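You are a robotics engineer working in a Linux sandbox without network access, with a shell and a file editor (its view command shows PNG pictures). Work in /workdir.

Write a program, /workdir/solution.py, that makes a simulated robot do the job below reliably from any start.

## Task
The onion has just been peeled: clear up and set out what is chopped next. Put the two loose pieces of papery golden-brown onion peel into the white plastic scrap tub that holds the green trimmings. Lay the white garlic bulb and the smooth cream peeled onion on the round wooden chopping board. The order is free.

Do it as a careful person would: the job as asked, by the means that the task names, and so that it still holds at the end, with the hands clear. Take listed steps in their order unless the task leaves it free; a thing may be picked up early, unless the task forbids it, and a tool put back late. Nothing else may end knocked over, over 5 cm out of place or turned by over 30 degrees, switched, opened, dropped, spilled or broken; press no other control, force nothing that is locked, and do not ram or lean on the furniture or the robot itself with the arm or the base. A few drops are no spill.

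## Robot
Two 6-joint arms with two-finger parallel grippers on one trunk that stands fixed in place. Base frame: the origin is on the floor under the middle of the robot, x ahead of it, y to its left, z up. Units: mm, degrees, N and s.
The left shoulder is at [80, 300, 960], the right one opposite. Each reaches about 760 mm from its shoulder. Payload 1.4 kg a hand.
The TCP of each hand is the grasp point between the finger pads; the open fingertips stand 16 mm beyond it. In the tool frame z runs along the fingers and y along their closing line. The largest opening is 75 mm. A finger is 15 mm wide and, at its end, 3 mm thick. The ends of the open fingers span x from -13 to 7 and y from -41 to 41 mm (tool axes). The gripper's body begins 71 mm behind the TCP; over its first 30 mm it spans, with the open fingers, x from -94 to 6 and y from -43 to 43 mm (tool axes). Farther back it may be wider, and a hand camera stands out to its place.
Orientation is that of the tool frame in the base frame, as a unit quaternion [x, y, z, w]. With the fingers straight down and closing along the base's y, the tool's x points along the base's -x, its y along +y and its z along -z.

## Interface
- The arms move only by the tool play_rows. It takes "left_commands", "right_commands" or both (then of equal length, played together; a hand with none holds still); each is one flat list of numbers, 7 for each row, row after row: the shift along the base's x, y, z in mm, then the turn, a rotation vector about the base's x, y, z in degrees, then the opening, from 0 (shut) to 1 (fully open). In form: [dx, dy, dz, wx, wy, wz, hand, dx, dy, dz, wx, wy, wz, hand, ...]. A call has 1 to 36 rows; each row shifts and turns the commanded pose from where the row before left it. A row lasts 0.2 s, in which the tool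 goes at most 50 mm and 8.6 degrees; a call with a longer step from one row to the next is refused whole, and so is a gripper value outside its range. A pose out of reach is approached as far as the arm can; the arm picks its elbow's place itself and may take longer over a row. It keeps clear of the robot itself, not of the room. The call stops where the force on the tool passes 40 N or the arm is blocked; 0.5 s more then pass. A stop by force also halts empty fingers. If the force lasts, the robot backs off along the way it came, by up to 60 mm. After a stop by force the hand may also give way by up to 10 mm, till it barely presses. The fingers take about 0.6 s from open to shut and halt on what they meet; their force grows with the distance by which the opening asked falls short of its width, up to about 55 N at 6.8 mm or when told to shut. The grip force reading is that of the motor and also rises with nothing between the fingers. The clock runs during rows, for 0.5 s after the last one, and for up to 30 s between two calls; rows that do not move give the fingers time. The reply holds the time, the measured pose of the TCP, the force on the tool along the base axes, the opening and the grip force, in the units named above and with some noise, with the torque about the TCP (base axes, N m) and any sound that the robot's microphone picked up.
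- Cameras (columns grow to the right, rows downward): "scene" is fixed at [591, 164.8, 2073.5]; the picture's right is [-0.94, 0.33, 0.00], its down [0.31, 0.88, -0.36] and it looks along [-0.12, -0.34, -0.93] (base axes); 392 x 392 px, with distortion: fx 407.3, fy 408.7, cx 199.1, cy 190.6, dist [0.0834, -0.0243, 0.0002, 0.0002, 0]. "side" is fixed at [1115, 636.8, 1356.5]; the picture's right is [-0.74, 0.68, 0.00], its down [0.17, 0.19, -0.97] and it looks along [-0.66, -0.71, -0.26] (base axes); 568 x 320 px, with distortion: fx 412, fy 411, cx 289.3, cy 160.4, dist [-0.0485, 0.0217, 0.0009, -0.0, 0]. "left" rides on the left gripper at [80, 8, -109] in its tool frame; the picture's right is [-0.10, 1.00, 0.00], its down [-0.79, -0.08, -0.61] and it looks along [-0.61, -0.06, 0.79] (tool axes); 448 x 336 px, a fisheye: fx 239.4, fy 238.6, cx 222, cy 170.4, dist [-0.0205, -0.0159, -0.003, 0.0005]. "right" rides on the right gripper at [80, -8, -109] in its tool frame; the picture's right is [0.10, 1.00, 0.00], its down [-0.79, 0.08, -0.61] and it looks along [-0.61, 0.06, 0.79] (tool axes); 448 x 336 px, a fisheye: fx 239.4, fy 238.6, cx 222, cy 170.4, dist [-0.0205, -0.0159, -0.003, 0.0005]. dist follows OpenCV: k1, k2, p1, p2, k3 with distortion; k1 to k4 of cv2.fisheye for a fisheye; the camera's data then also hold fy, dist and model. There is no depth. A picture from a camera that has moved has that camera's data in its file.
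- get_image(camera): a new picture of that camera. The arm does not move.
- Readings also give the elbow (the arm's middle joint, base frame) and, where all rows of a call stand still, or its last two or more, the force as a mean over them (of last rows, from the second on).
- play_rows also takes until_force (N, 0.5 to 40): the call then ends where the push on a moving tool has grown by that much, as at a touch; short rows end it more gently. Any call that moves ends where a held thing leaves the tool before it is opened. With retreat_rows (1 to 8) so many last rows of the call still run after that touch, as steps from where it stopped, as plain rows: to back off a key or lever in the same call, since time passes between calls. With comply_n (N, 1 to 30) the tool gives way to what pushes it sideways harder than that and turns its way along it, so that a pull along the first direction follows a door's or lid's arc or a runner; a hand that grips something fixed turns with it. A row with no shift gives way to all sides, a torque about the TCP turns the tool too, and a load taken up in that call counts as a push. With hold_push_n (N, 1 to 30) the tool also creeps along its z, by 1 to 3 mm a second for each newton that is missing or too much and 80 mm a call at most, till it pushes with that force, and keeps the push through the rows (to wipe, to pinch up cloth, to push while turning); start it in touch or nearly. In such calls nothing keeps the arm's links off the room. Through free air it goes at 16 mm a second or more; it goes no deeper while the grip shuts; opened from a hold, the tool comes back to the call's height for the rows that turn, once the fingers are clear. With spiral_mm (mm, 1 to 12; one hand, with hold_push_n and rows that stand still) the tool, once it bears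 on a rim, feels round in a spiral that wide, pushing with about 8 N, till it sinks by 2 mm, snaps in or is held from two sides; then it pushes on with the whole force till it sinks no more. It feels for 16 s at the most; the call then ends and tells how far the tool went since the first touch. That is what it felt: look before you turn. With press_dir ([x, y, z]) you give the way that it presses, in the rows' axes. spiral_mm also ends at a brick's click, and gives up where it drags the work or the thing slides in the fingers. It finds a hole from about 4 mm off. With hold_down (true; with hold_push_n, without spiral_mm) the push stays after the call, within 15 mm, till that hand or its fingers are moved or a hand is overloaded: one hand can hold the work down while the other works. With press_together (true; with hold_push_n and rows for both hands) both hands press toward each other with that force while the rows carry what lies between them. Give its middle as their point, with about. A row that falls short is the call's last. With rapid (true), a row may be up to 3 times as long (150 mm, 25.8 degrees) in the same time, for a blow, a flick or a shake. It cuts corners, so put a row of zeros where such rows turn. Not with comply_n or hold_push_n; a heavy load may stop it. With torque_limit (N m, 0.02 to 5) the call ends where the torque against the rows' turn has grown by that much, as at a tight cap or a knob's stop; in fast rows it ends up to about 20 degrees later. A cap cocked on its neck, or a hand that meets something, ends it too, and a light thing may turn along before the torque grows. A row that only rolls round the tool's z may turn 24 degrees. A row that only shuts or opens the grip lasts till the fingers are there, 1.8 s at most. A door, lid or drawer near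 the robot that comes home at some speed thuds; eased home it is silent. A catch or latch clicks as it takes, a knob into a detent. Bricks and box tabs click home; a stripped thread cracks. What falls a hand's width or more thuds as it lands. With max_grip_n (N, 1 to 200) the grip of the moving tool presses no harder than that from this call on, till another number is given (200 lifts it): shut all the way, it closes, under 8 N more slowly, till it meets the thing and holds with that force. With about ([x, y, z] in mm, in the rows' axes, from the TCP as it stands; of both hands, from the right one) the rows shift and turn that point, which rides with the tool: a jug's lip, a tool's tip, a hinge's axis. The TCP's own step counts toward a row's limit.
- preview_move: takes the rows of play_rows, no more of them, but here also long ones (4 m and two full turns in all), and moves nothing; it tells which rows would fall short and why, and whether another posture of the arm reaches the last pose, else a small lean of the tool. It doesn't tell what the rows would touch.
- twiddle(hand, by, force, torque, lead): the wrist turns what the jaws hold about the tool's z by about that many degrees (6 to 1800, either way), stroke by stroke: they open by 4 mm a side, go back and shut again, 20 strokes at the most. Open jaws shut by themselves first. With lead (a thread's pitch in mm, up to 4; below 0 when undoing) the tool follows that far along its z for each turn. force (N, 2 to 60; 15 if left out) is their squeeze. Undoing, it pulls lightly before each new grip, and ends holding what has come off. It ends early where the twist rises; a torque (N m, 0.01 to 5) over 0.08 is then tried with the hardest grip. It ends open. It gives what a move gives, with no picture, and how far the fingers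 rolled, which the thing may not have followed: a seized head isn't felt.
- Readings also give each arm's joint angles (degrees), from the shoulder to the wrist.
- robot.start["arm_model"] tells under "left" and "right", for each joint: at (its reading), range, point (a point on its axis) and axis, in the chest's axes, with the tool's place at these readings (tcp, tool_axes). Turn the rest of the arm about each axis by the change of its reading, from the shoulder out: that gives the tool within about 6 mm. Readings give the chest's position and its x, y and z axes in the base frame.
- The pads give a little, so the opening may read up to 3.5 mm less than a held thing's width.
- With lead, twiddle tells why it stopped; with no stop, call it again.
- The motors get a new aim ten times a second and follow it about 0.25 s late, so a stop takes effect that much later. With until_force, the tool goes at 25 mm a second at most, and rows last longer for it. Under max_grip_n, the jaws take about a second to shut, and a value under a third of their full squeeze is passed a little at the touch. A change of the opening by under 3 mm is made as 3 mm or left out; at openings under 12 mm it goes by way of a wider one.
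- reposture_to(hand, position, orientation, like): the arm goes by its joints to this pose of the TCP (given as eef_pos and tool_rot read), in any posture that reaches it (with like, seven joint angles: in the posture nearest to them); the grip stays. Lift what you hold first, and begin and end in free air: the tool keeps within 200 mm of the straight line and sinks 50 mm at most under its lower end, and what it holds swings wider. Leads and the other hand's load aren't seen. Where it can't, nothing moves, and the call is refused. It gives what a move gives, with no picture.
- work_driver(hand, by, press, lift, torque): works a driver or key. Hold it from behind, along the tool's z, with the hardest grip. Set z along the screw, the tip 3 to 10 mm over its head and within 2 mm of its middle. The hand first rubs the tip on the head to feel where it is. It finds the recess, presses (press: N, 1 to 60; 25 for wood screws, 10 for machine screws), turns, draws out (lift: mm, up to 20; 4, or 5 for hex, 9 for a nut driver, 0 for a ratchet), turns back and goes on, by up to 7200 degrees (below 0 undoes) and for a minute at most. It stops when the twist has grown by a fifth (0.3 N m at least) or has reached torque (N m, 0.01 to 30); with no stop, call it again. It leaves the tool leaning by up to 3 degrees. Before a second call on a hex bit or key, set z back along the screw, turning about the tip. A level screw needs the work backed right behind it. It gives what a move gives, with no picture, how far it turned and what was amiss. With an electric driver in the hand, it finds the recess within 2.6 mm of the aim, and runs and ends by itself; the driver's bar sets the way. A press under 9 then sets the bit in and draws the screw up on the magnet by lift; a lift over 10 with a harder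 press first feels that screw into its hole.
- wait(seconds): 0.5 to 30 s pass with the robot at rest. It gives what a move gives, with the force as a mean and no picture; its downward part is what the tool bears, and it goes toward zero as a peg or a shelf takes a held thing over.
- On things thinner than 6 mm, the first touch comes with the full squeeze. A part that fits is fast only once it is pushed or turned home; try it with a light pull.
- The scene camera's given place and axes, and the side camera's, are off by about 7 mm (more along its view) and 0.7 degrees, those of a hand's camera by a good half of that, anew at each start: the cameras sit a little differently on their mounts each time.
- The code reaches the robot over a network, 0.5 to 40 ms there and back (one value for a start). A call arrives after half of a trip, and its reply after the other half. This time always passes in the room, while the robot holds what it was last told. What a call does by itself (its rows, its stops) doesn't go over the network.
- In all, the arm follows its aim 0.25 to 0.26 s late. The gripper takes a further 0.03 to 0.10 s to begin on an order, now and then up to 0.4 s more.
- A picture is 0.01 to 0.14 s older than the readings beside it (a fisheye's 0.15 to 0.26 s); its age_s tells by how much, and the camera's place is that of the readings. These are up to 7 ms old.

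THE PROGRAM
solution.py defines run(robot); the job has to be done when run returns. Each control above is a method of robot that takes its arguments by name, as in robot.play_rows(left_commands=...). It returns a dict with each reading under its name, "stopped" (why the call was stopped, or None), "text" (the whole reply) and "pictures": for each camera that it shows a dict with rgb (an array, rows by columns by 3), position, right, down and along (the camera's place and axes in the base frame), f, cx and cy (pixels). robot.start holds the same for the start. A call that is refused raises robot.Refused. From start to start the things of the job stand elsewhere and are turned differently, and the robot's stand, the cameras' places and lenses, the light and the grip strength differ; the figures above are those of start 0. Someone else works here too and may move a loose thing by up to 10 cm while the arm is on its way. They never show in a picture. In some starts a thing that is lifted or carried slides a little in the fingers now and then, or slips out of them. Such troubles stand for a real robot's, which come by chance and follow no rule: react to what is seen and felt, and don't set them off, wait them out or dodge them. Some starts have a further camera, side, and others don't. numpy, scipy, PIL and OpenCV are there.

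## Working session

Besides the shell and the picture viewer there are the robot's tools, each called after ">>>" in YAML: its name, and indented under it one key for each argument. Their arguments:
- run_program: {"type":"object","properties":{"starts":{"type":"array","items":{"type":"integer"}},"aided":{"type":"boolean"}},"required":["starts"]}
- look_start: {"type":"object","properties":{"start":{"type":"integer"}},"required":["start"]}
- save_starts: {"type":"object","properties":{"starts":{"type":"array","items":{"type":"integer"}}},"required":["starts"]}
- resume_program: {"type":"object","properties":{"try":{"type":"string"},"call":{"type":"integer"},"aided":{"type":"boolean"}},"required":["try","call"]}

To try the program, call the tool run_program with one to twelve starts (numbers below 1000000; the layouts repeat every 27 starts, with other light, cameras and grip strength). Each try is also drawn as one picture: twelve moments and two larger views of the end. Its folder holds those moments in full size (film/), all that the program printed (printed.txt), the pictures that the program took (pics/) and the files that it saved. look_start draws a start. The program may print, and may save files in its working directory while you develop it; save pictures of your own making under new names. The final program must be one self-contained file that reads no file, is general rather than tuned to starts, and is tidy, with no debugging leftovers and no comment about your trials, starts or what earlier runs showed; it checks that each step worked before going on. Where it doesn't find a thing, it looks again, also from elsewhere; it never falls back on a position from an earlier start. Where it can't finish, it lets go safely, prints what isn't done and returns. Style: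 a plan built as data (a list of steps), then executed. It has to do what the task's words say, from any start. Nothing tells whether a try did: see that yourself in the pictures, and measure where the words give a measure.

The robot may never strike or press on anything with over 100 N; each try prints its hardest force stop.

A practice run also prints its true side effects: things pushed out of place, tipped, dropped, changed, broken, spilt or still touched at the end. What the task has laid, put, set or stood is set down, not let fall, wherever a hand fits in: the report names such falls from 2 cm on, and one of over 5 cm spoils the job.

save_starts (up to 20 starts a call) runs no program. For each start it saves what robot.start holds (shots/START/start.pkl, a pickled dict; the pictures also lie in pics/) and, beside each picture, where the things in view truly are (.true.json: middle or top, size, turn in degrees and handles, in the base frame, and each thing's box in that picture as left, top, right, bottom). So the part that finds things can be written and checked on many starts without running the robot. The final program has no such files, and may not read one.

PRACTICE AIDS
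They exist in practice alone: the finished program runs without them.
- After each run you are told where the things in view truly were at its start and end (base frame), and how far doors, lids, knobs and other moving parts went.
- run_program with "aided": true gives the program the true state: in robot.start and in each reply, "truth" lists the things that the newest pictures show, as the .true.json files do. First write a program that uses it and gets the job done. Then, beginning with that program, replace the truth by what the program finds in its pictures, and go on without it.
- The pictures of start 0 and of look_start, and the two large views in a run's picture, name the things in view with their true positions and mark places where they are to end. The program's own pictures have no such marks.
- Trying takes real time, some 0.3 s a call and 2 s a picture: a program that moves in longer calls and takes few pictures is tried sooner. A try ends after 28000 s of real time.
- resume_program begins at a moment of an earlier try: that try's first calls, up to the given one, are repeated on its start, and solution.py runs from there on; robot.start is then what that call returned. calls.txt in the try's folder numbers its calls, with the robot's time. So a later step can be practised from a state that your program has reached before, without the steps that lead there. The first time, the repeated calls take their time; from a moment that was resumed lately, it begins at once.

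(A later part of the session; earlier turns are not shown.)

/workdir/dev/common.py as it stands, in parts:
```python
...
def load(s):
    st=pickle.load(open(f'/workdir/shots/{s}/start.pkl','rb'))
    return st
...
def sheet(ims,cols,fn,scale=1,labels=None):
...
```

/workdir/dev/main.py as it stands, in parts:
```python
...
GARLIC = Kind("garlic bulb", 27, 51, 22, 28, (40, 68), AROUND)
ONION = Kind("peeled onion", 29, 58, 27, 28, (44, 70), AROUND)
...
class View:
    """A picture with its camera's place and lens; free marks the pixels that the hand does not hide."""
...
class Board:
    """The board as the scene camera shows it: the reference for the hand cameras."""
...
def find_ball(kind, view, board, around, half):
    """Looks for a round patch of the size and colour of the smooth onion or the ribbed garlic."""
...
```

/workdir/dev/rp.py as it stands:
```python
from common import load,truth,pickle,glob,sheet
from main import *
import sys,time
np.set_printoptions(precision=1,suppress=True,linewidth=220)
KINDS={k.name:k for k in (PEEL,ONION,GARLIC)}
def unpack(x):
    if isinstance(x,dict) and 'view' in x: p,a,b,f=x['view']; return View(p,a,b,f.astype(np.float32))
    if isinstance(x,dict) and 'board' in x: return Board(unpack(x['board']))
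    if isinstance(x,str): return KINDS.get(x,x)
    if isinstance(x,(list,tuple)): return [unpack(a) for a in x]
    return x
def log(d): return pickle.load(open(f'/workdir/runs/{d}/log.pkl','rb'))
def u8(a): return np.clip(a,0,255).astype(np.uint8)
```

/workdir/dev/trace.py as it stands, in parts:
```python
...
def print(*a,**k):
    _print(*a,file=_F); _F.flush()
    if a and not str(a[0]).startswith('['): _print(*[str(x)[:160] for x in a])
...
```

>>> run_program:
  starts: [1000,1001,1002,1003,1004,1005,1006,1007,1008,1009,1010,1011]

```text
start 1000: the program ran to its end; ended at 358 s after 216 calls; force stops 0; side effects: none; picture: runs/016_start1000/film.png
truly, at the start (base frame, mm): onion peel middle [578.0, 411.0, 950.0], turned 137.0 degrees; scrap tub middle [478.0, -86.0, 952.0], turned -162.0 degrees; onion peel middle [575.0, 275.0, 951.0], turned -158.0 degrees; garlic bulb middle [420.0, 560.0, 936.0], turned -90.0 degrees; round chopping board middle [636.0, 400.0, 925.0], turned -155.0 degrees; peeled onion middle [512.0, 118.0, 936.0], turned -89.0 degrees; green onion trimming middle [460.0, 206.0, 912.0], turned -55.0 degrees; dishwasher start button middle [392.0, 170.0, 771.0], slid to -0.0 (shut 0.0, open 2.0); dishwasher program dial middle [383.0, 450.0, 777.0], turned to 0.0 degrees (shut 0.0, open 240.0); dishwasher power button middle [392.0, 510.0, 771.0], slid to -0.0 (shut 0.0, open 2.0); green onion trimming middle [457.0, -89.0, 916.0], turned -77.0 degrees; green onion trimming middle [491.0, -110.0, 916.0], turned -152.0 degrees; green onion trimming middle [474.0, -70.0, 916.0], turned -67.0 degrees; green onion trimming middle [492.0, -69.0, 916.0], turned -82.0 degrees; kitchen scale tare button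 middle [604.0, -575.0, 929.0], slid to -0.0 (shut 0.0, open 2.0); bag of flour middle [619.0, -335.0, 614.0], turned -85.0 degrees
truly, at the end (base frame, mm): onion peel middle [472.0, -90.0, 933.0], turned -153.0 degrees; scrap tub middle [478.0, -86.0, 952.0], turned -162.0 degrees; onion peel middle [474.0, -94.0, 925.0], turned -148.0 degrees; garlic bulb middle [486.0, 410.0, 966.0], turned -70.0 degrees; round chopping board middle [636.0, 400.0, 925.0], turned -155.0 degrees; peeled onion middle [527.0, 325.0, 966.0], turned -64.0 degrees; dishwasher program dial middle [383.0, 450.0, 777.0], turned to 0.0 degrees (shut 0.0, open 240.0); green onion trimming middle [460.0, 206.0, 912.0], turned -55.0 degrees; green onion trimming middle [450.0, -90.0, 916.0], turned -86.0 degrees; green onion trimming middle [491.0, -110.0, 916.0], turned -152.0 degrees; silicone spatula middle [475.0, 700.0, 916.0], turned 70.0 degrees; green onion trimming middle [473.0, -66.0, 916.0], turned -66.0 degrees; green onion trimming middle [492.0, -68.0, 916.0], turned -81.0 degrees
truly, parts that move: dishwasher start button slides from 0 (shut) to 2 (open) mm: -0 at the start, -0 to -0 on the way, -0 at the end; dishwasher program dial turns from 0 (shut) to 240 (open) degrees: 0 at the start, 0 to 0 on the way, 0 at the end; dishwasher power button slides from 0 (shut) to 2 (open) mm: -0 at the start, -0 to -0 on the way, -0 at the end; kitchen scale tare button slides from 0 (shut) to 2 (open) mm: -0 at the start, -0 to -0 on the way, -0 at the end; hob front left knob turns from 0 (shut) to 160 (open) degrees: 0 at the start, 0 to 0 on the way, 0 at the end

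start 1001: the program ran to its end; ended at 358 s after 222 calls; force stops 0; side effects: none; picture: runs/016_start1001/film.png
truly, at the start (base frame, mm): onion peel middle [534.0, 322.0, 950.0], turned -137.0 degrees; scrap tub middle [445.0, -139.0, 952.0], turned 123.0 degrees; onion peel middle [499.0, 207.0, 951.0], turned -101.0 degrees; garlic bulb middle [420.0, 460.0, 936.0], turned -90.0 degrees; round chopping board middle [636.0, 300.0, 925.0], turned -155.0 degrees; peeled onion middle [512.0, 18.0, 936.0], turned -89.0 degrees; dishwasher program dial middle [383.0, 350.0, 777.0], turned to 0.0 degrees (shut 0.0, open 240.0); dishwasher power button middle [392.0, 410.0, 771.0], slid to -0.0 (shut 0.0, open 2.0); green onion trimming middle [425.0, -158.0, 916.0], turned 133.0 degrees; green onion trimming middle [465.0, -148.0, 916.0], turned -157.0 degrees; green onion trimming middle [437.0, -119.0, 916.0], turned -151.0 degrees; green onion trimming middle [460.0, -131.0, 916.0], turned -142.0 degrees; green onion trimming middle [460.0, 106.0, 912.0], turned -55.0 degrees; dishwasher start button middle [392.0, 70.0, 771.0], slid to -0.0 (shut 0.0, open 2.0); garlic chip middle [606.0, 216.0, 942.0], turned -72.0 degrees; silicone spatula middle [475.0, 600.0, 916.0], turned 70.0 degrees
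truly, at the end (base frame, mm): onion peel middle [442.0, -138.0, 936.0], turned -148.0 degrees; scrap tub middle [445.0, -139.0, 952.0], turned 123.0 degrees; onion peel middle [441.0, -124.0, 925.0], turned -125.0 degrees; garlic bulb middle [485.0, 315.0, 966.0], turned -83.0 degrees; round chopping board middle [636.0, 300.0, 925.0], turned -155.0 degrees; peeled onion middle [528.0, 223.0, 966.0], turned -71.0 degrees; dishwasher program dial middle [383.0, 350.0, 777.0], turned to 0.0 degrees (shut 0.0, open 240.0); green onion trimming middle [425.0, -158.0, 916.0], turned 133.0 degrees; silicone spatula middle [475.0, 600.0, 916.0], turned 70.0 degrees; green onion trimming middle [466.0, -149.0, 916.0], turned -156.0 degrees; green onion trimming middle [433.0, -112.0, 916.0], turned -149.0 degrees; green onion trimming middle [460.0, 106.0, 912.0], turned -55.0 degrees; salt shaker middle [600.0, 685.0, 954.0], turned -90.0 degrees
truly, parts that move: dishwasher program dial turns from 0 (shut) to 240 (open) degrees: 0 at the start, 0 to 0 on the way, 0 at the end; dishwasher power button slides from 0 (shut) to 2 (open) mm: -0 at the start, -0 to -0 on the way, -0 at the end; dishwasher start button slides from 0 (shut) to 2 (open) mm: -0 at the start, -0 to -0 on the way, -0 at the end; left peninsula cupboard door turns from 0 (shut) to 108 (open) degrees: 0 at the start, 0 to 0 on the way, 0 at the end; hob front left knob turns from 0 (shut) to 160 (open) degrees: 0 at the start, 0 to 0 on the way, 0 at the end

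start 1002: the program ran to its end; ended at 296 s after 179 calls; force stops 0; side effects: none; picture: runs/016_start1002/film.png
truly, at the start (base frame, mm): onion peel middle [555.0, 107.0, 950.0], turned 8.0 degrees; scrap tub middle [456.0, -357.0, 952.0], turned 155.0 degrees; onion peel middle [570.0, -39.0, 951.0], turned 164.0 degrees; garlic bulb middle [420.0, 260.0, 936.0], turned -90.0 degrees; round chopping board middle [636.0, 100.0, 925.0], turned -155.0 degrees; peeled onion middle [512.0, -182.0, 936.0], turned -89.0 degrees; dishwasher power button middle [392.0, 210.0, 771.0], slid to -0.0 (shut 0.0, open 2.0); dishwasher program dial middle [383.0, 150.0, 777.0], turned to 0.0 degrees (shut 0.0, open 240.0); dishwasher start button middle [392.0, -130.0, 771.0], slid to -0.0 (shut 0.0, open 2.0); green onion trimming middle [464.0, -342.0, 916.0], turned -110.0 degrees; green onion trimming middle [449.0, -384.0, 916.0], turned 165.0 degrees; green onion trimming middle [478.0, -354.0, 916.0], turned -125.0 degrees; green onion trimming middle [460.0, -94.0, 912.0], turned -55.0 degrees; silicone spatula middle [475.0, 400.0, 916.0], turned 70.0 degrees; salt shaker middle [600.0, 485.0, 954.0], turned -90.0 degrees; left peninsula cupboard door middle [431.0, -408.0, 511.0], turned to 0.0 degrees (shut 0.0, open 108.0)
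truly, at the end (base frame, mm): onion peel middle [463.0, -359.0, 929.0], turned -19.0 degrees; scrap tub middle [456.0, -357.0, 952.0], turned 155.0 degrees; onion peel middle [441.0, -371.0, 923.0], turned 162.0 degrees; garlic bulb middle [508.0, 84.0, 966.0], turned -110.0 degrees; round chopping board middle [636.0, 100.0, 925.0], turned -155.0 degrees; peeled onion middle [544.0, -2.0, 966.0], turned -72.0 degrees; green onion trimming middle [431.0, -343.0, 916.0], turned -131.0 degrees; green onion trimming middle [465.0, -341.0, 916.0], turned -110.0 degrees; silicone spatula middle [475.0, 400.0, 916.0], turned 70.0 degrees; salt shaker middle [600.0, 485.0, 954.0], turned -90.0 degrees; hob front left knob middle [540.0, 615.0, 930.0], turned to 0.0 degrees (shut 0.0, open 160.0); green onion trimming middle [460.0, -94.0, 912.0], turned -55.0 degrees; dishwasher start button middle [392.0, -130.0, 771.0], slid to -0.0 (shut 0.0, open 2.0)
truly, parts that move: dishwasher power button slides from 0 (shut) to 2 (open) mm: -0 at the start, -0 to -0 on the way, -0 at the end; dishwasher program dial turns from 0 (shut) to 240 (open) degrees: 0 at the start, 0 to 0 on the way, 0 at the end; dishwasher start button slides from 0 (shut) to 2 (open) mm: -0 at the start, -0 to -0 on the way, -0 at the end; left peninsula cupboard door turns from 0 (shut) to 108 (open) degrees: 0 at the start, 0 to 0 on the way, 0 at the end; hob front left knob turns from 0 (shut) to 160 (open) degrees: 0 at the start, 0 to 0 on the way, 0 at the end; hob back left knob turns from 0 (shut) to 160 (open) degrees: 0 at the start, 0 to 0 on the way, 0 at the end

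start 1003: the program ran to its end; ended at 361 s after 222 calls; force stops 0; side effects: none; picture: runs/016_start1003/film.png
truly, at the start (base frame, mm): onion peel middle [473.0, 227.0, 950.0], turned 38.0 degrees; scrap tub middle [435.0, -259.0, 952.0], turned -86.0 degrees; onion peel middle [588.0, 167.0, 951.0], turned 57.0 degrees; garlic bulb middle [420.0, 460.0, 936.0], turned -90.0 degrees; round chopping board middle [636.0, 300.0, 925.0], turned -155.0 degrees; peeled onion middle [512.0, 18.0, 936.0], turned -89.0 degrees; dishwasher program dial middle [383.0, 350.0, 777.0], turned to 0.0 degrees (shut 0.0, open 240.0); green onion trimming middle [433.0, -280.0, 916.0], turned -1.0 degrees; green onion trimming middle [418.0, -259.0, 916.0], turned 9.0 degrees; dishwasher power button middle [392.0, 410.0, 771.0], slid to -0.0 (shut 0.0, open 2.0); green onion trimming middle [422.0, -241.0, 916.0], turned -6.0 degrees; green onion trimming middle [462.0, -252.0, 916.0], turned -76.0 degrees; green onion trimming middle [460.0, 106.0, 912.0], turned -55.0 degrees; dishwasher start button middle [392.0, 70.0, 771.0], slid to -0.0 (shut 0.0, open 2.0); silicone spatula middle [475.0, 600.0, 916.0], turned 70.0 degrees; kitchen scale tare button middle [604.0, -675.0, 929.0], slid to -0.0 (shut 0.0, open 2.0)
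truly, at the end (base frame, mm): onion peel middle [447.0, -253.0, 927.0], turned -5.0 degrees; scrap tub middle [435.0, -259.0, 952.0], turned -86.0 degrees; onion peel middle [428.0, -282.0, 928.0], turned -11.0 degrees; garlic bulb middle [487.0, 316.0, 966.0], turned -82.0 degrees; round chopping board middle [636.0, 300.0, 925.0], turned -155.0 degrees; peeled onion middle [527.0, 222.0, 966.0], turned -67.0 degrees; green onion trimming middle [418.0, -258.0, 916.0], turned 9.0 degrees; green onion trimming middle [422.0, -240.0, 916.0], turned -6.0 degrees; dishwasher program dial middle [383.0, 350.0, 777.0], turned to 0.0 degrees (shut 0.0, open 240.0); silicone spatula middle [475.0, 600.0, 916.0], turned 70.0 degrees; green onion trimming middle [460.0, 106.0, 912.0], turned -55.0 degrees
truly, parts that move: dishwasher program dial turns from 0 (shut) to 240 (open) degrees: 0 at the start, 0 to 0 on the way, 0 at the end; dishwasher power button slides from 0 (shut) to 2 (open) mm: -0 at the start, -0 to -0 on the way, -0 at the end; dishwasher start button slides from 0 (shut) to 2 (open) mm: -0 at the start, -0 to -0 on the way, -0 at the end; kitchen scale tare button slides from 0 (shut) to 2 (open) mm: -0 at the start, -0 to -0 on the way, -0 at the end; left peninsula cupboard door turns from 0 (shut) to 108 (open) degrees: 0 at the start, 0 to 0 on the way, 0 at the end

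start 1004: the program ran to its end; ended at 231 s after 146 calls; force stops 0; side effects: none; picture: runs/016_start1004/film.png
truly, at the start (base frame, mm): onion peel middle [585.0, 417.0, 950.0], turned -45.0 degrees; scrap tub middle [496.0, -5.0, 952.0], turned 176.0 degrees; onion peel middle [594.0, 275.0, 951.0], turned 176.0 degrees; garlic bulb middle [420.0, 560.0, 936.0], turned -90.0 degrees; round chopping board middle [636.0, 400.0, 925.0], turned -155.0 degrees; peeled onion middle [512.0, 118.0, 936.0], turned -89.0 degrees; green onion trimming middle [460.0, 206.0, 912.0], turned -55.0 degrees; dishwasher start button middle [392.0, 170.0, 771.0], slid to -0.0 (shut 0.0, open 2.0); dishwasher program dial middle [383.0, 450.0, 777.0], turned to 0.0 degrees (shut 0.0, open 240.0); dishwasher power button middle [392.0, 510.0, 771.0], slid to -0.0 (shut 0.0, open 2.0); green onion trimming middle [499.0, -32.0, 916.0], turned -175.0 degrees; green onion trimming middle [475.0, 1.0, 916.0], turned -99.0 degrees; green onion trimming middle [499.0, 12.0, 916.0], turned -89.0 degrees; green onion trimming middle [516.0, 5.0, 916.0], turned -104.0 degrees; kitchen scale tare button middle [604.0, -575.0, 929.0], slid to -0.0 (shut 0.0, open 2.0); bag of flour middle [619.0, -335.0, 614.0], turned -85.0 degrees
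truly, at the end (base frame, mm): onion peel middle [505.0, -6.0, 935.0], turned -32.0 degrees; scrap tub middle [496.0, -5.0, 952.0], turned 176.0 degrees; onion peel middle [504.0, -19.0, 925.0], turned 146.0 degrees; garlic bulb middle [490.0, 396.0, 966.0], turned -81.0 degrees; round chopping board middle [636.0, 400.0, 925.0], turned -155.0 degrees; peeled onion middle [545.0, 306.0, 966.0], turned -30.0 degrees; dishwasher program dial middle [383.0, 450.0, 777.0], turned to 0.0 degrees (shut 0.0, open 240.0); green onion trimming middle [460.0, 206.0, 912.0], turned -55.0 degrees; silicone spatula middle [475.0, 700.0, 916.0], turned 70.0 degrees
truly, parts that move: dishwasher start button slides from 0 (shut) to 2 (open) mm: -0 at the start, -0 to -0 on the way, -0 at the end; dishwasher program dial turns from 0 (shut) to 240 (open) degrees: 0 at the start, 0 to 0 on the way, 0 at the end; dishwasher power button slides from 0 (shut) to 2 (open) mm: -0 at the start, -0 to -0 on the way, -0 at the end; kitchen scale tare button slides from 0 (shut) to 2 (open) mm: -0 at the start, -0 to -0 on the way, -0 at the end; hob front left knob turns from 0 (shut) to 160 (open) degrees: 0 at the start, 0 to 0 on the way, 0 at the end

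start 1005: the program ran to its end; ended at 295 s after 161 calls; force stops 0; side effects: none; picture: runs/016_start1005/film.png
truly, at the start (base frame, mm): onion peel middle [526.0, 109.0, 950.0], turned -132.0 degrees; scrap tub middle [498.0, -349.0, 952.0], turned 173.0 degrees; onion peel middle [524.0, -9.0, 951.0], turned 14.0 degrees; garlic bulb middle [420.0, 260.0, 936.0], turned -90.0 degrees; round chopping board middle [636.0, 100.0, 925.0], turned -155.0 degrees; peeled onion middle [512.0, -182.0, 936.0], turned -89.0 degrees; dishwasher power button middle [392.0, 210.0, 771.0], slid to -0.0 (shut 0.0, open 2.0); dishwasher program dial middle [383.0, 150.0, 777.0], turned to 0.0 degrees (shut 0.0, open 240.0); green onion trimming middle [478.0, -343.0, 916.0], turned -102.0 degrees; green onion trimming middle [501.0, -333.0, 916.0], turned -92.0 degrees; green onion trimming middle [500.0, -376.0, 916.0], turned -177.0 degrees; green onion trimming middle [518.0, -339.0, 916.0], turned -107.0 degrees; dishwasher start button middle [392.0, -130.0, 771.0], slid to -0.0 (shut 0.0, open 2.0); green onion trimming middle [460.0, -94.0, 912.0], turned -55.0 degrees; silicone spatula middle [475.0, 400.0, 916.0], turned 70.0 degrees; garlic chip middle [606.0, 16.0, 942.0], turned -72.0 degrees
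truly, at the end (base frame, mm): onion peel middle [492.0, -349.0, 937.0], turned -166.0 degrees; scrap tub middle [498.0, -349.0, 952.0], turned 173.0 degrees; onion peel middle [496.0, -360.0, 925.0], turned -30.0 degrees; garlic bulb middle [503.0, 86.0, 966.0], turned -110.0 degrees; round chopping board middle [636.0, 100.0, 925.0], turned -155.0 degrees; peeled onion middle [547.0, 0.0, 966.0], turned -71.0 degrees; green onion trimming middle [477.0, -342.0, 916.0], turned -102.0 degrees; silicone spatula middle [475.0, 400.0, 916.0], turned 70.0 degrees; salt shaker middle [600.0, 485.0, 954.0], turned -90.0 degrees; dishwasher program dial middle [383.0, 150.0, 777.0], turned to 0.0 degrees (shut 0.0, open 240.0); green onion trimming middle [460.0, -94.0, 912.0], turned -55.0 degrees; dishwasher start button middle [392.0, -130.0, 771.0], slid to -0.0 (shut 0.0, open 2.0)
truly, parts that move: dishwasher power button slides from 0 (shut) to 2 (open) mm: -0 at the start, -0 to -0 on the way, -0 at the end; dishwasher program dial turns from 0 (shut) to 240 (open) degrees: 0 at the start, 0 to 0 on the way, 0 at the end; dishwasher start button slides from 0 (shut) to 2 (open) mm: -0 at the start, -0 to -0 on the way, -0 at the end; hob front left knob turns from 0 (shut) to 160 (open) degrees: 0 at the start, 0 to 0 on the way, 0 at the end; hob back left knob turns from 0 (shut) to 160 (open) degrees: 0 at the start, 0 to 0 on the way, 0 at the end; hob back right knob turns from 0 (shut) to 160 (open) degrees: 0 at the start, 0 to 0 on the way, 0 at the end

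start 1006: the program ran to its end; ended at 242 s after 141 calls; force stops 0; side effects: none; picture: runs/016_start1006/film.png
truly, at the start (base frame, mm): onion peel middle [457.0, 159.0, 950.0], turned -79.0 degrees; scrap tub middle [439.0, -301.0, 952.0], turned -27.0 degrees; onion peel middle [506.0, 62.0, 951.0], turned 169.0 degrees; garlic bulb middle [370.0, 310.0, 936.0], turned -90.0 degrees; round chopping board middle [586.0, 150.0, 925.0], turned -155.0 degrees; peeled onion middle [462.0, -132.0, 936.0], turned -89.0 degrees; silicone spatula middle [425.0, 450.0, 916.0], turned 70.0 degrees; green onion trimming middle [417.0, -303.0, 916.0], turned 53.0 degrees; green onion trimming middle [430.0, -315.0, 916.0], turned 68.0 degrees; dishwasher power button middle [342.0, 260.0, 771.0], slid to -0.0 (shut 0.0, open 2.0); dishwasher program dial middle [333.0, 200.0, 777.0], turned to 0.0 degrees (shut 0.0, open 240.0); green onion trimming middle [456.0, -314.0, 916.0], turned 58.0 degrees; green onion trimming middle [447.0, -275.0, 916.0], turned -17.0 degrees; salt shaker middle [550.0, 535.0, 954.0], turned -90.0 degrees; green onion trimming middle [410.0, -44.0, 912.0], turned -55.0 degrees; hob front left knob middle [490.0, 665.0, 930.0], turned to 0.0 degrees (shut 0.0, open 160.0)
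truly, at the end (base frame, mm): onion peel middle [445.0, -288.0, 931.0], turned -165.0 degrees; scrap tub middle [439.0, -301.0, 952.0], turned -27.0 degrees; onion peel middle [442.0, -303.0, 929.0], turned -178.0 degrees; garlic bulb middle [454.0, 131.0, 966.0], turned -117.0 degrees; round chopping board middle [586.0, 150.0, 925.0], turned -155.0 degrees; peeled onion middle [500.0, 48.0, 966.0], turned -73.0 degrees; silicone spatula middle [425.0, 450.0, 916.0], turned 70.0 degrees; green onion trimming middle [417.0, -303.0, 916.0], turned 53.0 degrees; green onion trimming middle [430.0, -316.0, 916.0], turned 68.0 degrees; green onion trimming middle [456.0, -314.0, 916.0], turned 58.0 degrees; green onion trimming middle [447.0, -275.0, 916.0], turned -17.0 degrees; salt shaker middle [550.0, 535.0, 954.0], turned -90.0 degrees; hob front left knob middle [490.0, 665.0, 930.0], turned to 0.0 degrees (shut 0.0, open 160.0); green onion trimming middle [410.0, -44.0, 912.0], turned -55.0 degrees; dishwasher start button middle [342.0, -80.0, 771.0], slid to -0.0 (shut 0.0, open 2.0); butter pat middle [684.0, 476.0, 923.0]
truly, parts that move: dishwasher power button slides from 0 (shut) to 2 (open) mm: -0 at the start, -0 to -0 on the way, -0 at the end; dishwasher program dial turns from 0 (shut) to 240 (open) degrees: 0 at the start, 0 to 0 on the way, 0 at the end; hob front left knob turns from 0 (shut) to 160 (open) degrees: 0 at the start, 0 to 0 on the way, 0 at the end; hob back left knob turns from 0 (shut) to 160 (open) degrees: 0 at the start, 0 to 0 on the way, 0 at the end; dishwasher start button slides from 0 (shut) to 2 (open) mm: -0 at the start, -0 to -0 on the way, -0 at the end

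start 1007: the program ran to its end; ended at 708 s after 354 calls; force stops 0; side effects: none; picture: runs/016_start1007/film.png
truly, at the start (base frame, mm): onion peel middle [576.0, 319.0, 950.0], turned 121.0 degrees; scrap tub middle [402.0, -136.0, 952.0], turned -32.0 degrees; onion peel middle [519.0, 215.0, 951.0], turned -175.0 degrees; garlic bulb middle [370.0, 510.0, 936.0], turned -90.0 degrees; round chopping board middle [586.0, 350.0, 925.0], turned -155.0 degrees; peeled onion middle [462.0, 68.0, 936.0], turned -89.0 degrees; green onion trimming middle [410.0, 156.0, 912.0], turned -55.0 degrees; dishwasher program dial middle [333.0, 400.0, 777.0], turned to 0.0 degrees (shut 0.0, open 240.0); dishwasher power button middle [342.0, 460.0, 771.0], slid to -0.0 (shut 0.0, open 2.0); green onion trimming middle [392.0, -149.0, 916.0], turned 63.0 degrees; kitchen scale tare button middle [554.0, -625.0, 929.0], slid to -0.0 (shut 0.0, open 2.0); green onion trimming middle [380.0, -136.0, 916.0], turned 48.0 degrees; green onion trimming middle [418.0, -151.0, 916.0], turned 53.0 degrees; green onion trimming middle [412.0, -110.0, 916.0], turned -23.0 degrees; silicone spatula middle [425.0, 650.0, 916.0], turned 70.0 degrees; kitchen scale middle [640.0, -570.0, 919.0], turned -90.0 degrees
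truly, at the end (base frame, mm): onion peel middle [405.0, -140.0, 938.0], turned -162.0 degrees; scrap tub middle [402.0, -136.0, 952.0], turned -32.0 degrees; onion peel middle [410.0, -128.0, 925.0], turned -176.0 degrees; garlic bulb middle [655.0, 317.0, 966.0], turned -122.0 degrees; round chopping board middle [586.0, 350.0, 925.0], turned -155.0 degrees; peeled onion middle [486.0, 275.0, 966.0], turned -63.0 degrees; dishwasher program dial middle [333.0, 400.0, 777.0], turned to 0.0 degrees (shut 0.0, open 240.0); green onion trimming middle [410.0, 156.0, 912.0], turned -55.0 degrees; green onion trimming middle [392.0, -150.0, 916.0], turned 62.0 degrees; green onion trimming middle [378.0, -135.0, 916.0], turned 49.0 degrees; green onion trimming middle [419.0, -152.0, 916.0], turned 54.0 degrees; garlic chip middle [556.0, 266.0, 942.0], turned -72.0 degrees; green onion trimming middle [412.0, -110.0, 916.0], turned -22.0 degrees; silicone spatula middle [425.0, 650.0, 916.0], turned 70.0 degrees; kitchen scale tare button middle [554.0, -625.0, 929.0], slid to -0.0 (shut 0.0, open 2.0)
truly, parts that move: dishwasher program dial turns from 0 (shut) to 240 (open) degrees: 0 at the start, 0 to 0 on the way, 0 at the end; dishwasher power button slides from 0 (shut) to 2 (open) mm: -0 at the start, -0 to -0 on the way, -0 at the end; kitchen scale tare button slides from 0 (shut) to 2 (open) mm: -0 at the start, -0 to -0 on the way, -0 at the end; dishwasher start button slides from 0 (shut) to 2 (open) mm: -0 at the start, -0 to -0 on the way, -0 at the end; hob front left knob turns from 0 (shut) to 160 (open) degrees: 0 at the start, 0 to 0 on the way, 0 at the end; hob back left knob turns from 0 (shut) to 160 (open) degrees: 0 at the start, 0 to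 0 on the way, 0 at the end
the fingers missed the onion peel
not done: garlic bulb 1 on the board

start 1008: the program ran to its end; ended at 353 s after 219 calls; force stops 0; side effects: none; picture: runs/016_start1008/film.png
truly, at the start (base frame, mm): onion peel middle [483.0, 195.0, 950.0], turned -124.0 degrees; scrap tub middle [451.0, -158.0, 952.0], turned 15.0 degrees; onion peel middle [618.0, 252.0, 951.0], turned -9.0 degrees; garlic bulb middle [420.0, 460.0, 936.0], turned -90.0 degrees; round chopping board middle [636.0, 300.0, 925.0], turned -155.0 degrees; peeled onion middle [512.0, 18.0, 936.0], turned -89.0 degrees; dishwasher program dial middle [383.0, 350.0, 777.0], turned to 0.0 degrees (shut 0.0, open 240.0); dishwasher power button middle [392.0, 410.0, 771.0], slid to -0.0 (shut 0.0, open 2.0); green onion trimming middle [436.0, -174.0, 916.0], turned 95.0 degrees; green onion trimming middle [454.0, -175.0, 916.0], turned 110.0 degrees; green onion trimming middle [439.0, -133.0, 916.0], turned 25.0 degrees; green onion trimming middle [472.0, -156.0, 916.0], turned 100.0 degrees; green onion trimming middle [460.0, 106.0, 912.0], turned -55.0 degrees; dishwasher start button middle [392.0, 70.0, 771.0], slid to -0.0 (shut 0.0, open 2.0); garlic chip middle [606.0, 216.0, 942.0], turned -72.0 degrees; silicone spatula middle [475.0, 600.0, 916.0], turned 70.0 degrees
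truly, at the end (base frame, mm): onion peel middle [460.0, -153.0, 928.0], turned -166.0 degrees; scrap tub middle [451.0, -158.0, 952.0], turned 15.0 degrees; onion peel middle [439.0, -135.0, 929.0], turned 27.0 degrees; garlic bulb middle [486.0, 358.0, 966.0], turned -77.0 degrees; round chopping board middle [636.0, 300.0, 925.0], turned -155.0 degrees; peeled onion middle [500.0, 266.0, 966.0], turned -62.0 degrees; dishwasher program dial middle [383.0, 350.0, 777.0], turned to 0.0 degrees (shut 0.0, open 240.0); green onion trimming middle [436.0, -174.0, 916.0], turned 95.0 degrees; green onion trimming middle [454.0, -175.0, 916.0], turned 110.0 degrees; silicone spatula middle [475.0, 600.0, 916.0], turned 70.0 degrees; green onion trimming middle [472.0, -156.0, 916.0], turned 100.0 degrees; green onion trimming middle [460.0, 106.0, 912.0], turned -55.0 degrees
truly, parts that move: dishwasher program dial turns from 0 (shut) to 240 (open) degrees: 0 at the start, 0 to 0 on the way, 0 at the end; dishwasher power button slides from 0 (shut) to 2 (open) mm: -0 at the start, -0 to -0 on the way, -0 at the end; dishwasher start button slides from 0 (shut) to 2 (open) mm: -0 at the start, -0 to -0 on the way, -0 at the end; left peninsula cupboard door turns from 0 (shut) to 108 (open) degrees: 0 at the start, 0 to 0 on the way, 0 at the end; hob front left knob turns from 0 (shut) to 160 (open) degrees: 0 at the start, 0 to 0 on the way, 0 at the end

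start 1009: the program ran to its end; ended at 364 s after 222 calls; force stops 0; side effects: none; picture: runs/016_start1009/film.png
truly, at the start (base frame, mm): onion peel middle [533.0, 163.0, 950.0], turned 90.0 degrees; scrap tub middle [433.0, -116.0, 952.0], turned -163.0 degrees; onion peel middle [525.0, 235.0, 951.0], turned 1.0 degrees; garlic bulb middle [420.0, 460.0, 936.0], turned -90.0 degrees; round chopping board middle [636.0, 300.0, 925.0], turned -155.0 degrees; peeled onion middle [512.0, 18.0, 936.0], turned -89.0 degrees; dishwasher program dial middle [383.0, 350.0, 777.0], turned to 0.0 degrees (shut 0.0, open 240.0); dishwasher power button middle [392.0, 410.0, 771.0], slid to -0.0 (shut 0.0, open 2.0); green onion trimming middle [412.0, -118.0, 916.0], turned -78.0 degrees; green onion trimming middle [446.0, -140.0, 916.0], turned -153.0 degrees; green onion trimming middle [429.0, -100.0, 916.0], turned -68.0 degrees; green onion trimming middle [448.0, -99.0, 916.0], turned -83.0 degrees; green onion trimming middle [460.0, 106.0, 912.0], turned -55.0 degrees; dishwasher start button middle [392.0, 70.0, 771.0], slid to -0.0 (shut 0.0, open 2.0); silicone spatula middle [475.0, 600.0, 916.0], turned 70.0 degrees; left peninsula cupboard door middle [431.0, -208.0, 511.0], turned to 0.0 degrees (shut 0.0, open 108.0)
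truly, at the end (base frame, mm): onion peel middle [432.0, -137.0, 926.0], turned -180.0 degrees; scrap tub middle [433.0, -116.0, 952.0], turned -163.0 degrees; onion peel middle [443.0, -117.0, 928.0], turned -8.0 degrees; garlic bulb middle [484.0, 309.0, 966.0], turned -83.0 degrees; round chopping board middle [636.0, 300.0, 925.0], turned -155.0 degrees; peeled onion middle [528.0, 221.0, 966.0], turned -67.0 degrees; dishwasher program dial middle [383.0, 350.0, 777.0], turned to 0.0 degrees (shut 0.0, open 240.0); silicone spatula middle [475.0, 600.0, 916.0], turned 70.0 degrees; green onion trimming middle [448.0, -149.0, 916.0], turned -151.0 degrees; green onion trimming middle [412.0, -118.0, 916.0], turned -78.0 degrees; green onion trimming middle [429.0, -99.0, 916.0], turned -68.0 degrees; green onion trimming middle [448.0, -98.0, 916.0], turned -83.0 degrees; green onion trimming middle [460.0, 106.0, 912.0], turned -55.0 degrees
truly, parts that move: dishwasher program dial turns from 0 (shut) to 240 (open) degrees: 0 at the start, 0 to 0 on the way, 0 at the end; dishwasher power button slides from 0 (shut) to 2 (open) mm: -0 at the start, -0 to -0 on the way, -0 at the end; dishwasher start button slides from 0 (shut) to 2 (open) mm: -0 at the start, -0 to -0 on the way, -0 at the end; left peninsula cupboard door turns from 0 (shut) to 108 (open) degrees: 0 at the start, 0 to 0 on the way, 0 at the end; hob front left knob turns from 0 (shut) to 160 (open) degrees: 0 at the start, 0 to 0 on the way, 0 at the end

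start 1010: the program ran to its end; ended at 250 s after 153 calls; force stops 0; side effects: none; picture: runs/016_start1010/film.png
truly, at the start (base frame, mm): onion peel middle [544.0, -142.0, 950.0], turned -97.0 degrees; scrap tub middle [491.0, -621.0, 952.0], turned 10.0 degrees; onion peel middle [620.0, -229.0, 951.0], turned -90.0 degrees; garlic bulb middle [420.0, 60.0, 936.0], turned -90.0 degrees; round chopping board middle [636.0, -100.0, 925.0], turned -155.0 degrees; peeled onion middle [512.0, -382.0, 936.0], turned -89.0 degrees; dishwasher start button middle [392.0, -330.0, 771.0], slid to -0.0 (shut 0.0, open 2.0); green onion trimming middle [460.0, -294.0, 912.0], turned -55.0 degrees; silicone spatula middle [475.0, 200.0, 916.0], turned 70.0 degrees; hob front left knob middle [540.0, 415.0, 930.0], turned to 0.0 degrees (shut 0.0, open 160.0); dishwasher program dial middle [383.0, -50.0, 777.0], turned to 0.0 degrees (shut 0.0, open 240.0); salt shaker middle [600.0, 285.0, 954.0], turned -90.0 degrees; dishwasher power button middle [392.0, 10.0, 771.0], slid to -0.0 (shut 0.0, open 2.0); green onion trimming middle [481.0, -595.0, 916.0], turned 19.0 degrees; hob back left knob middle [660.0, 415.0, 930.0], turned to 0.0 degrees (shut 0.0, open 160.0); green onion trimming middle [474.0, -636.0, 916.0], turned 90.0 degrees
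truly, at the end (base frame, mm): onion peel middle [501.0, -632.0, 928.0], turned 160.0 degrees; scrap tub middle [491.0, -621.0, 952.0], turned 10.0 degrees; onion peel middle [493.0, -602.0, 925.0], turned -172.0 degrees; garlic bulb middle [483.0, -85.0, 966.0], turned -101.0 degrees; round chopping board middle [636.0, -100.0, 925.0], turned -155.0 degrees; peeled onion middle [531.0, -176.0, 966.0], turned -64.0 degrees; green onion trimming middle [460.0, -294.0, 912.0], turned -55.0 degrees; silicone spatula middle [475.0, 200.0, 916.0], turned 72.0 degrees; hob front left knob middle [540.0, 415.0, 930.0], turned to 0.0 degrees (shut 0.0, open 160.0); dishwasher start button middle [392.0, -330.0, 771.0], slid to -0.0 (shut 0.0, open 2.0); salt shaker middle [600.0, 285.0, 954.0], turned -90.0 degrees; frying pan middle [531.0, 635.0, 1001.0], turned 152.0 degrees; hob back left knob middle [660.0, 415.0, 930.0], turned to 0.0 degrees (shut 0.0, open 160.0)
truly, parts that move: dishwasher start button slides from 0 (shut) to 2 (open) mm: -0 at the start, -0 to -0 on the way, -0 at the end; hob front left knob turns from 0 (shut) to 160 (open) degrees: 0 at the start, 0 to 0 on the way, 0 at the end; dishwasher program dial turns from 0 (shut) to 240 (open) degrees: 0 at the start, 0 to 0 on the way, 0 at the end; dishwasher power button slides from 0 (shut) to 2 (open) mm: -0 at the start, -0 to -0 on the way, -0 at the end; hob back left knob turns from 0 (shut) to 160 (open) degrees: 0 at the start, 0 to 0 on the way, 0 at the end

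start 1011: the program ran to its end; ended at 244 s after 141 calls; force stops 0; side effects: none; picture: runs/016_start1011/film.png
truly, at the start (base frame, mm): onion peel middle [492.0, 112.0, 950.0], turned 155.0 degrees; scrap tub middle [483.0, -395.0, 952.0], turned 137.0 degrees; onion peel middle [542.0, 21.0, 951.0], turned 135.0 degrees; garlic bulb middle [420.0, 310.0, 936.0], turned -90.0 degrees; round chopping board middle [636.0, 150.0, 925.0], turned -155.0 degrees; peeled onion middle [512.0, -132.0, 936.0], turned -89.0 degrees; dishwasher power button middle [392.0, 260.0, 771.0], slid to -0.0 (shut 0.0, open 2.0); dishwasher program dial middle [383.0, 200.0, 777.0], turned to 0.0 degrees (shut 0.0, open 240.0); green onion trimming middle [470.0, -378.0, 916.0], turned -138.0 degrees; green onion trimming middle [468.0, -418.0, 916.0], turned 147.0 degrees; green onion trimming middle [495.0, -384.0, 916.0], turned -128.0 degrees; green onion trimming middle [505.0, -399.0, 916.0], turned -143.0 degrees; silicone spatula middle [475.0, 450.0, 916.0], turned 70.0 degrees; dishwasher start button middle [392.0, -80.0, 771.0], slid to -0.0 (shut 0.0, open 2.0); green onion trimming middle [460.0, -44.0, 912.0], turned -55.0 degrees; salt shaker middle [600.0, 535.0, 954.0], turned -90.0 degrees
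truly, at the end (base frame, mm): onion peel middle [474.0, -396.0, 933.0], turned 154.0 degrees; scrap tub middle [483.0, -395.0, 952.0], turned 137.0 degrees; onion peel middle [473.0, -401.0, 925.0], turned 158.0 degrees; garlic bulb middle [501.0, 131.0, 966.0], turned -107.0 degrees; round chopping board middle [636.0, 150.0, 925.0], turned -155.0 degrees; peeled onion middle [545.0, 45.0, 966.0], turned -74.0 degrees; green onion trimming middle [468.0, -373.0, 916.0], turned -147.0 degrees; green onion trimming middle [496.0, -383.0, 916.0], turned -128.0 degrees; silicone spatula middle [475.0, 450.0, 916.0], turned 70.0 degrees; green onion trimming middle [505.0, -399.0, 916.0], turned -143.0 degrees; dishwasher program dial middle [383.0, 200.0, 777.0], turned to 0.0 degrees (shut 0.0, open 240.0); salt shaker middle [600.0, 535.0, 954.0], turned -90.0 degrees; hob front left knob middle [540.0, 665.0, 930.0], turned to 0.0 degrees (shut 0.0, open 160.0); green onion trimming middle [460.0, -44.0, 912.0], turned -55.0 degrees
truly, parts that move: dishwasher power button slides from 0 (shut) to 2 (open) mm: -0 at the start, -0 to -0 on the way, -0 at the end; dishwasher program dial turns from 0 (shut) to 240 (open) degrees: 0 at the start, 0 to 0 on the way, 0 at the end; dishwasher start button slides from 0 (shut) to 2 (open) mm: -0 at the start, -0 to -0 on the way, -0 at the end; hob front left knob turns from 0 (shut) to 160 (open) degrees: 0 at the start, 0 to 0 on the way, 0 at the end
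```

View /workdir/runs/016_start1007/film.png

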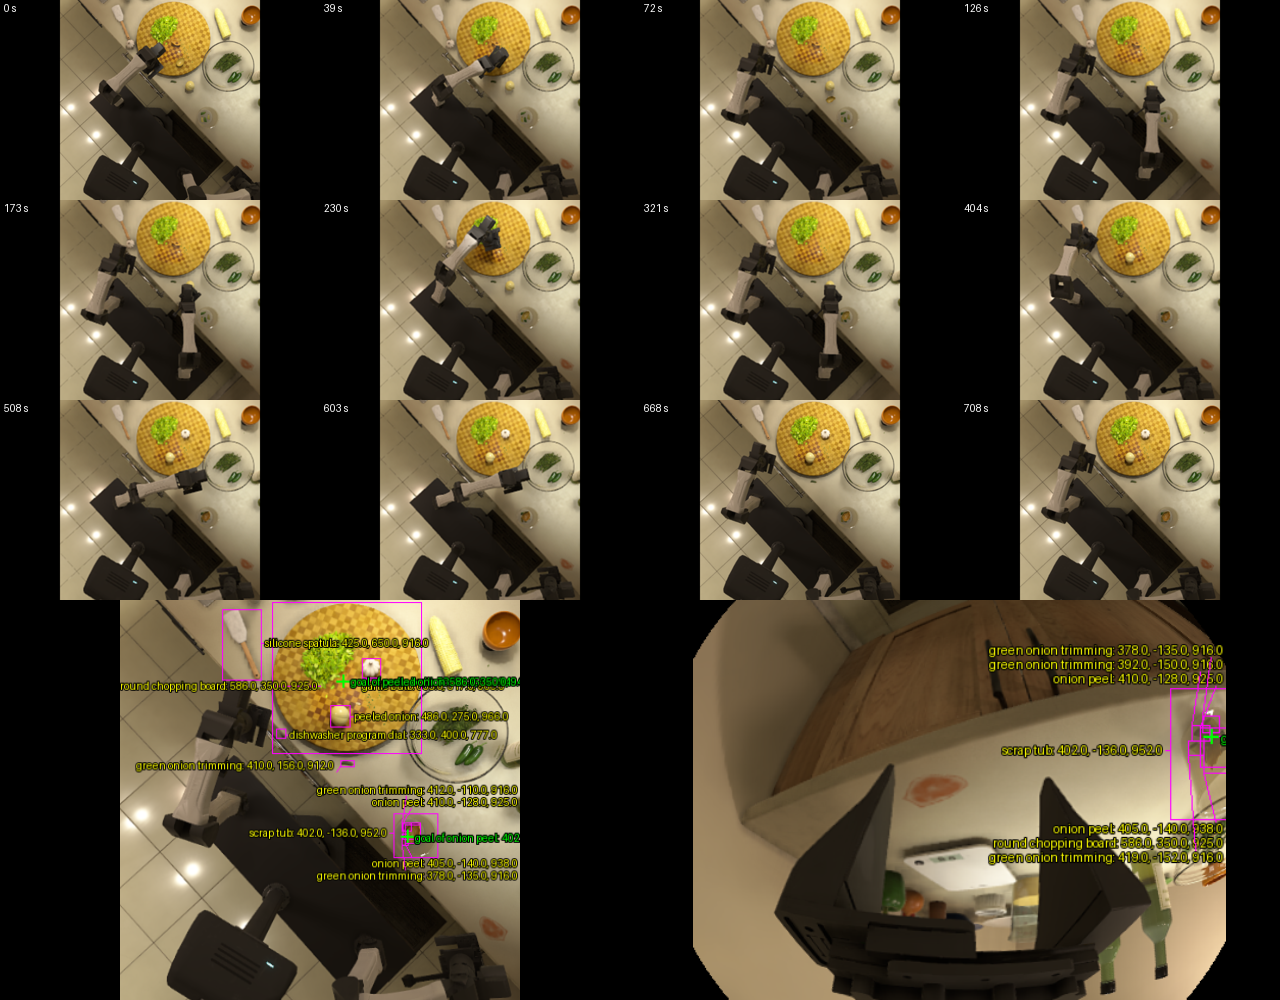

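```bash
cd /workdir/dev; cat common.py | head -30; ls ../runs/016_start1007/pics | grep png | tr '\n' ' '
```

```text
import pickle, json, glob, numpy as np, cv2
def load(s):
    st=pickle.load(open(f'/workdir/shots/{s}/start.pkl','rb'))
    return st
def truth(s,cam='scene'):
    return json.load(open(f'/workdir/shots/{s}/pics/000_{cam}.true.json'))['things']
def pics(st):
    return st['pictures'] if 'pictures' in st else st
def sheet(ims,cols,fn,scale=1,labels=None):
    h=max(i.shape[0] for i in ims); w=max(i.shape[1] for i in ims)
    rows=(len(ims)+cols-1)//cols
    H,W=int(h*scale),int(w*scale)
    out=np.zeros((rows*H,cols*W,3),np.uint8)
    for k,i in enumerate(ims):
        j=cv2.resize(i,None,fx=scale,fy=scale,interpolation=cv2.INTER_CUBIC if scale>1 else cv2.INTER_AREA)[:H,:W].copy()
        if labels is not None: cv2.putText(j,str(labels[k]),(4,16),0,0.55,(0,255,255),2)
        r,c=divmod(k,cols); out[r*H:r*H+j.shape[0],c*W:c*W+j.shape[1]]=j
    cv2.imwrite(fn,out[...,::-1])
def project(p,X):
    X=np.asarray(X,float); sh=X.shape[:-1]
    R=np.array([p['right'],p['down'],p['along']]); c=(X.reshape(-1,3)-p['position'])@R.T
    d=np.asarray(p['dist'])
    if p['model']=='fisheye':
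        r=np.hypot(c[:,0],c[:,1])+1e-9; th=np.arctan2(r,c[:,2]); t2=th*th
        td=th*(1+d[0]*t2+d[1]*t2**2+d[2]*t2**3+d[3]*t2**4)
        x=c[:,0]/r*td; y=c[:,1]/r*td
    else:
        x=c[:,0]/c[:,2]; y=c[:,1]/c[:,2]; r2=x*x+y*y; k=1+d[0]*r2+d[1]*r2*r2+d[4]*r2**3
        x,y=x*k+2*d[2]*x*y+d[3]*(r2+2*x*x), y*k+d[2]*(r2+2*y*y)+2*d[3]*x*y
    return np.stack([x*p['f']+p['cx'],y*p['fy']+p['cy']],-1).reshape(sh+(2,))
000_left.png 000_right.png 000_scene.png 000_side.png 003_scene.png 006_left.png 009_left.png 011_left.png 013_left.png 017_left.png 019_left.png 022_left.png 038_left.png 053_scene.png 056_left.png 058_left.png 060_left.png 065_right.png 069_right.png 071_right.png 073_right.png 092_scene.png 094_left.png 097_left.png 099_left.png 104_right.png 107_right.png 109_right.png 124_right.png 127_right.png 137_right.png 140_scene.png 142_left.png 144_left.png 147_left.png 150_left.png 152_left.png 154_left.png 172_left.png 184_scene.png 186_left.png 188_left.png 190_left.png 195_right.png 197_right.png 199_right.png 219_right.png 222_right.png 232_right.png 234_scene.png 236_left.png 239_left.png 250_left.png 260_scene.png 262_left.png 265_left.png 277_left.png 288_scene.png 290_left.png 293_right.png 297_left.png 299_left.png 301_left.png 303_left.png 305_left.png 307_scene.png 309_left.png 312_right.png 315_left.png 318_left.png 320_left.png 322_left.png 324_left.png 326_scene.png 328_left.png 331_right.png 334_left.png 337_left.png 339_left.png 341_left.png 343_left.png 345_scene.png 347_left.png 350_right.png 353_left.png 356_left.png 358_left.png 360_left.png 362_left.png 364_scene.png 366_left.png 369_right.png 372_left.png 374_left.png 377_left.png 379_left.png 381_left.png 383_scene.png 385_left.png 388_right.png 391_left.png 393_left.png 396_left.png 398_scene.png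 
```

```bash
cd /workdir/dev; cat > t_1007.py <<'E'
from rp import *
import json
from PIL import Image
D='/workdir/runs/016_start1007/pics/'
def pic(n,D=D):
    p=json.load(open(D+n+'.json')); p['rgb']=np.array(Image.open(D+n+'.png').convert('RGB')); return p
if __name__=='__main__':
    for n in ('003','234','260','288','307','398'):
        v=View(pic(n+'_scene')); b=Board(v)
        print(n,b.centre,[(s and (s.place,round(float(s.score),2))) for s in (find_ball(k,v,b,b.centre,480) for k in (ONION,GARLIC))])
    ims=[cv2.resize(pic(n)['rgb'][:200,100:366],None,fx=1.68,fy=1.68,interpolation=cv2.INTER_CUBIC) for n in ('260_scene','288_scene')]+[pic(n)['rgb'] for n in ('265_left','277_left','290_left','299_left')]
    sheet(ims,3,'/tmp/a.png')
E
python3 t_1007.py
```

```text
003 [604.4 353.8 940. ] [(array([476.4,  68.8, 910. ]), 0.99), (array([388.4, 512.8, 910. ]), 0.9)]
234 [604.4 353.8 940. ] [(array([476.4,  68.8, 910. ]), 0.99), (array([386.4, 513.8, 910. ]), 0.94)]
260 [604.4 353.8 940. ] [(array([504.4, 277.8, 940. ]), 0.96), (array([387.4, 513.8, 910. ]), 0.94)]
288 [604.4 353.8 940. ] [(array([504.4, 277.8, 940. ]), 0.96), (array([451.4, 836.8, 910. ]), 0.64)]
307 [604.4 353.8 940. ] [(array([504.4, 277.8, 940. ]), 0.96), (array([451.4, 830.8, 910. ]), 0.62)]
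398 [604.4 353.8 940. ] [(array([504.4, 277.8, 940. ]), 0.96), (array([451.4, 830.8, 910. ]), 0.6)]
```

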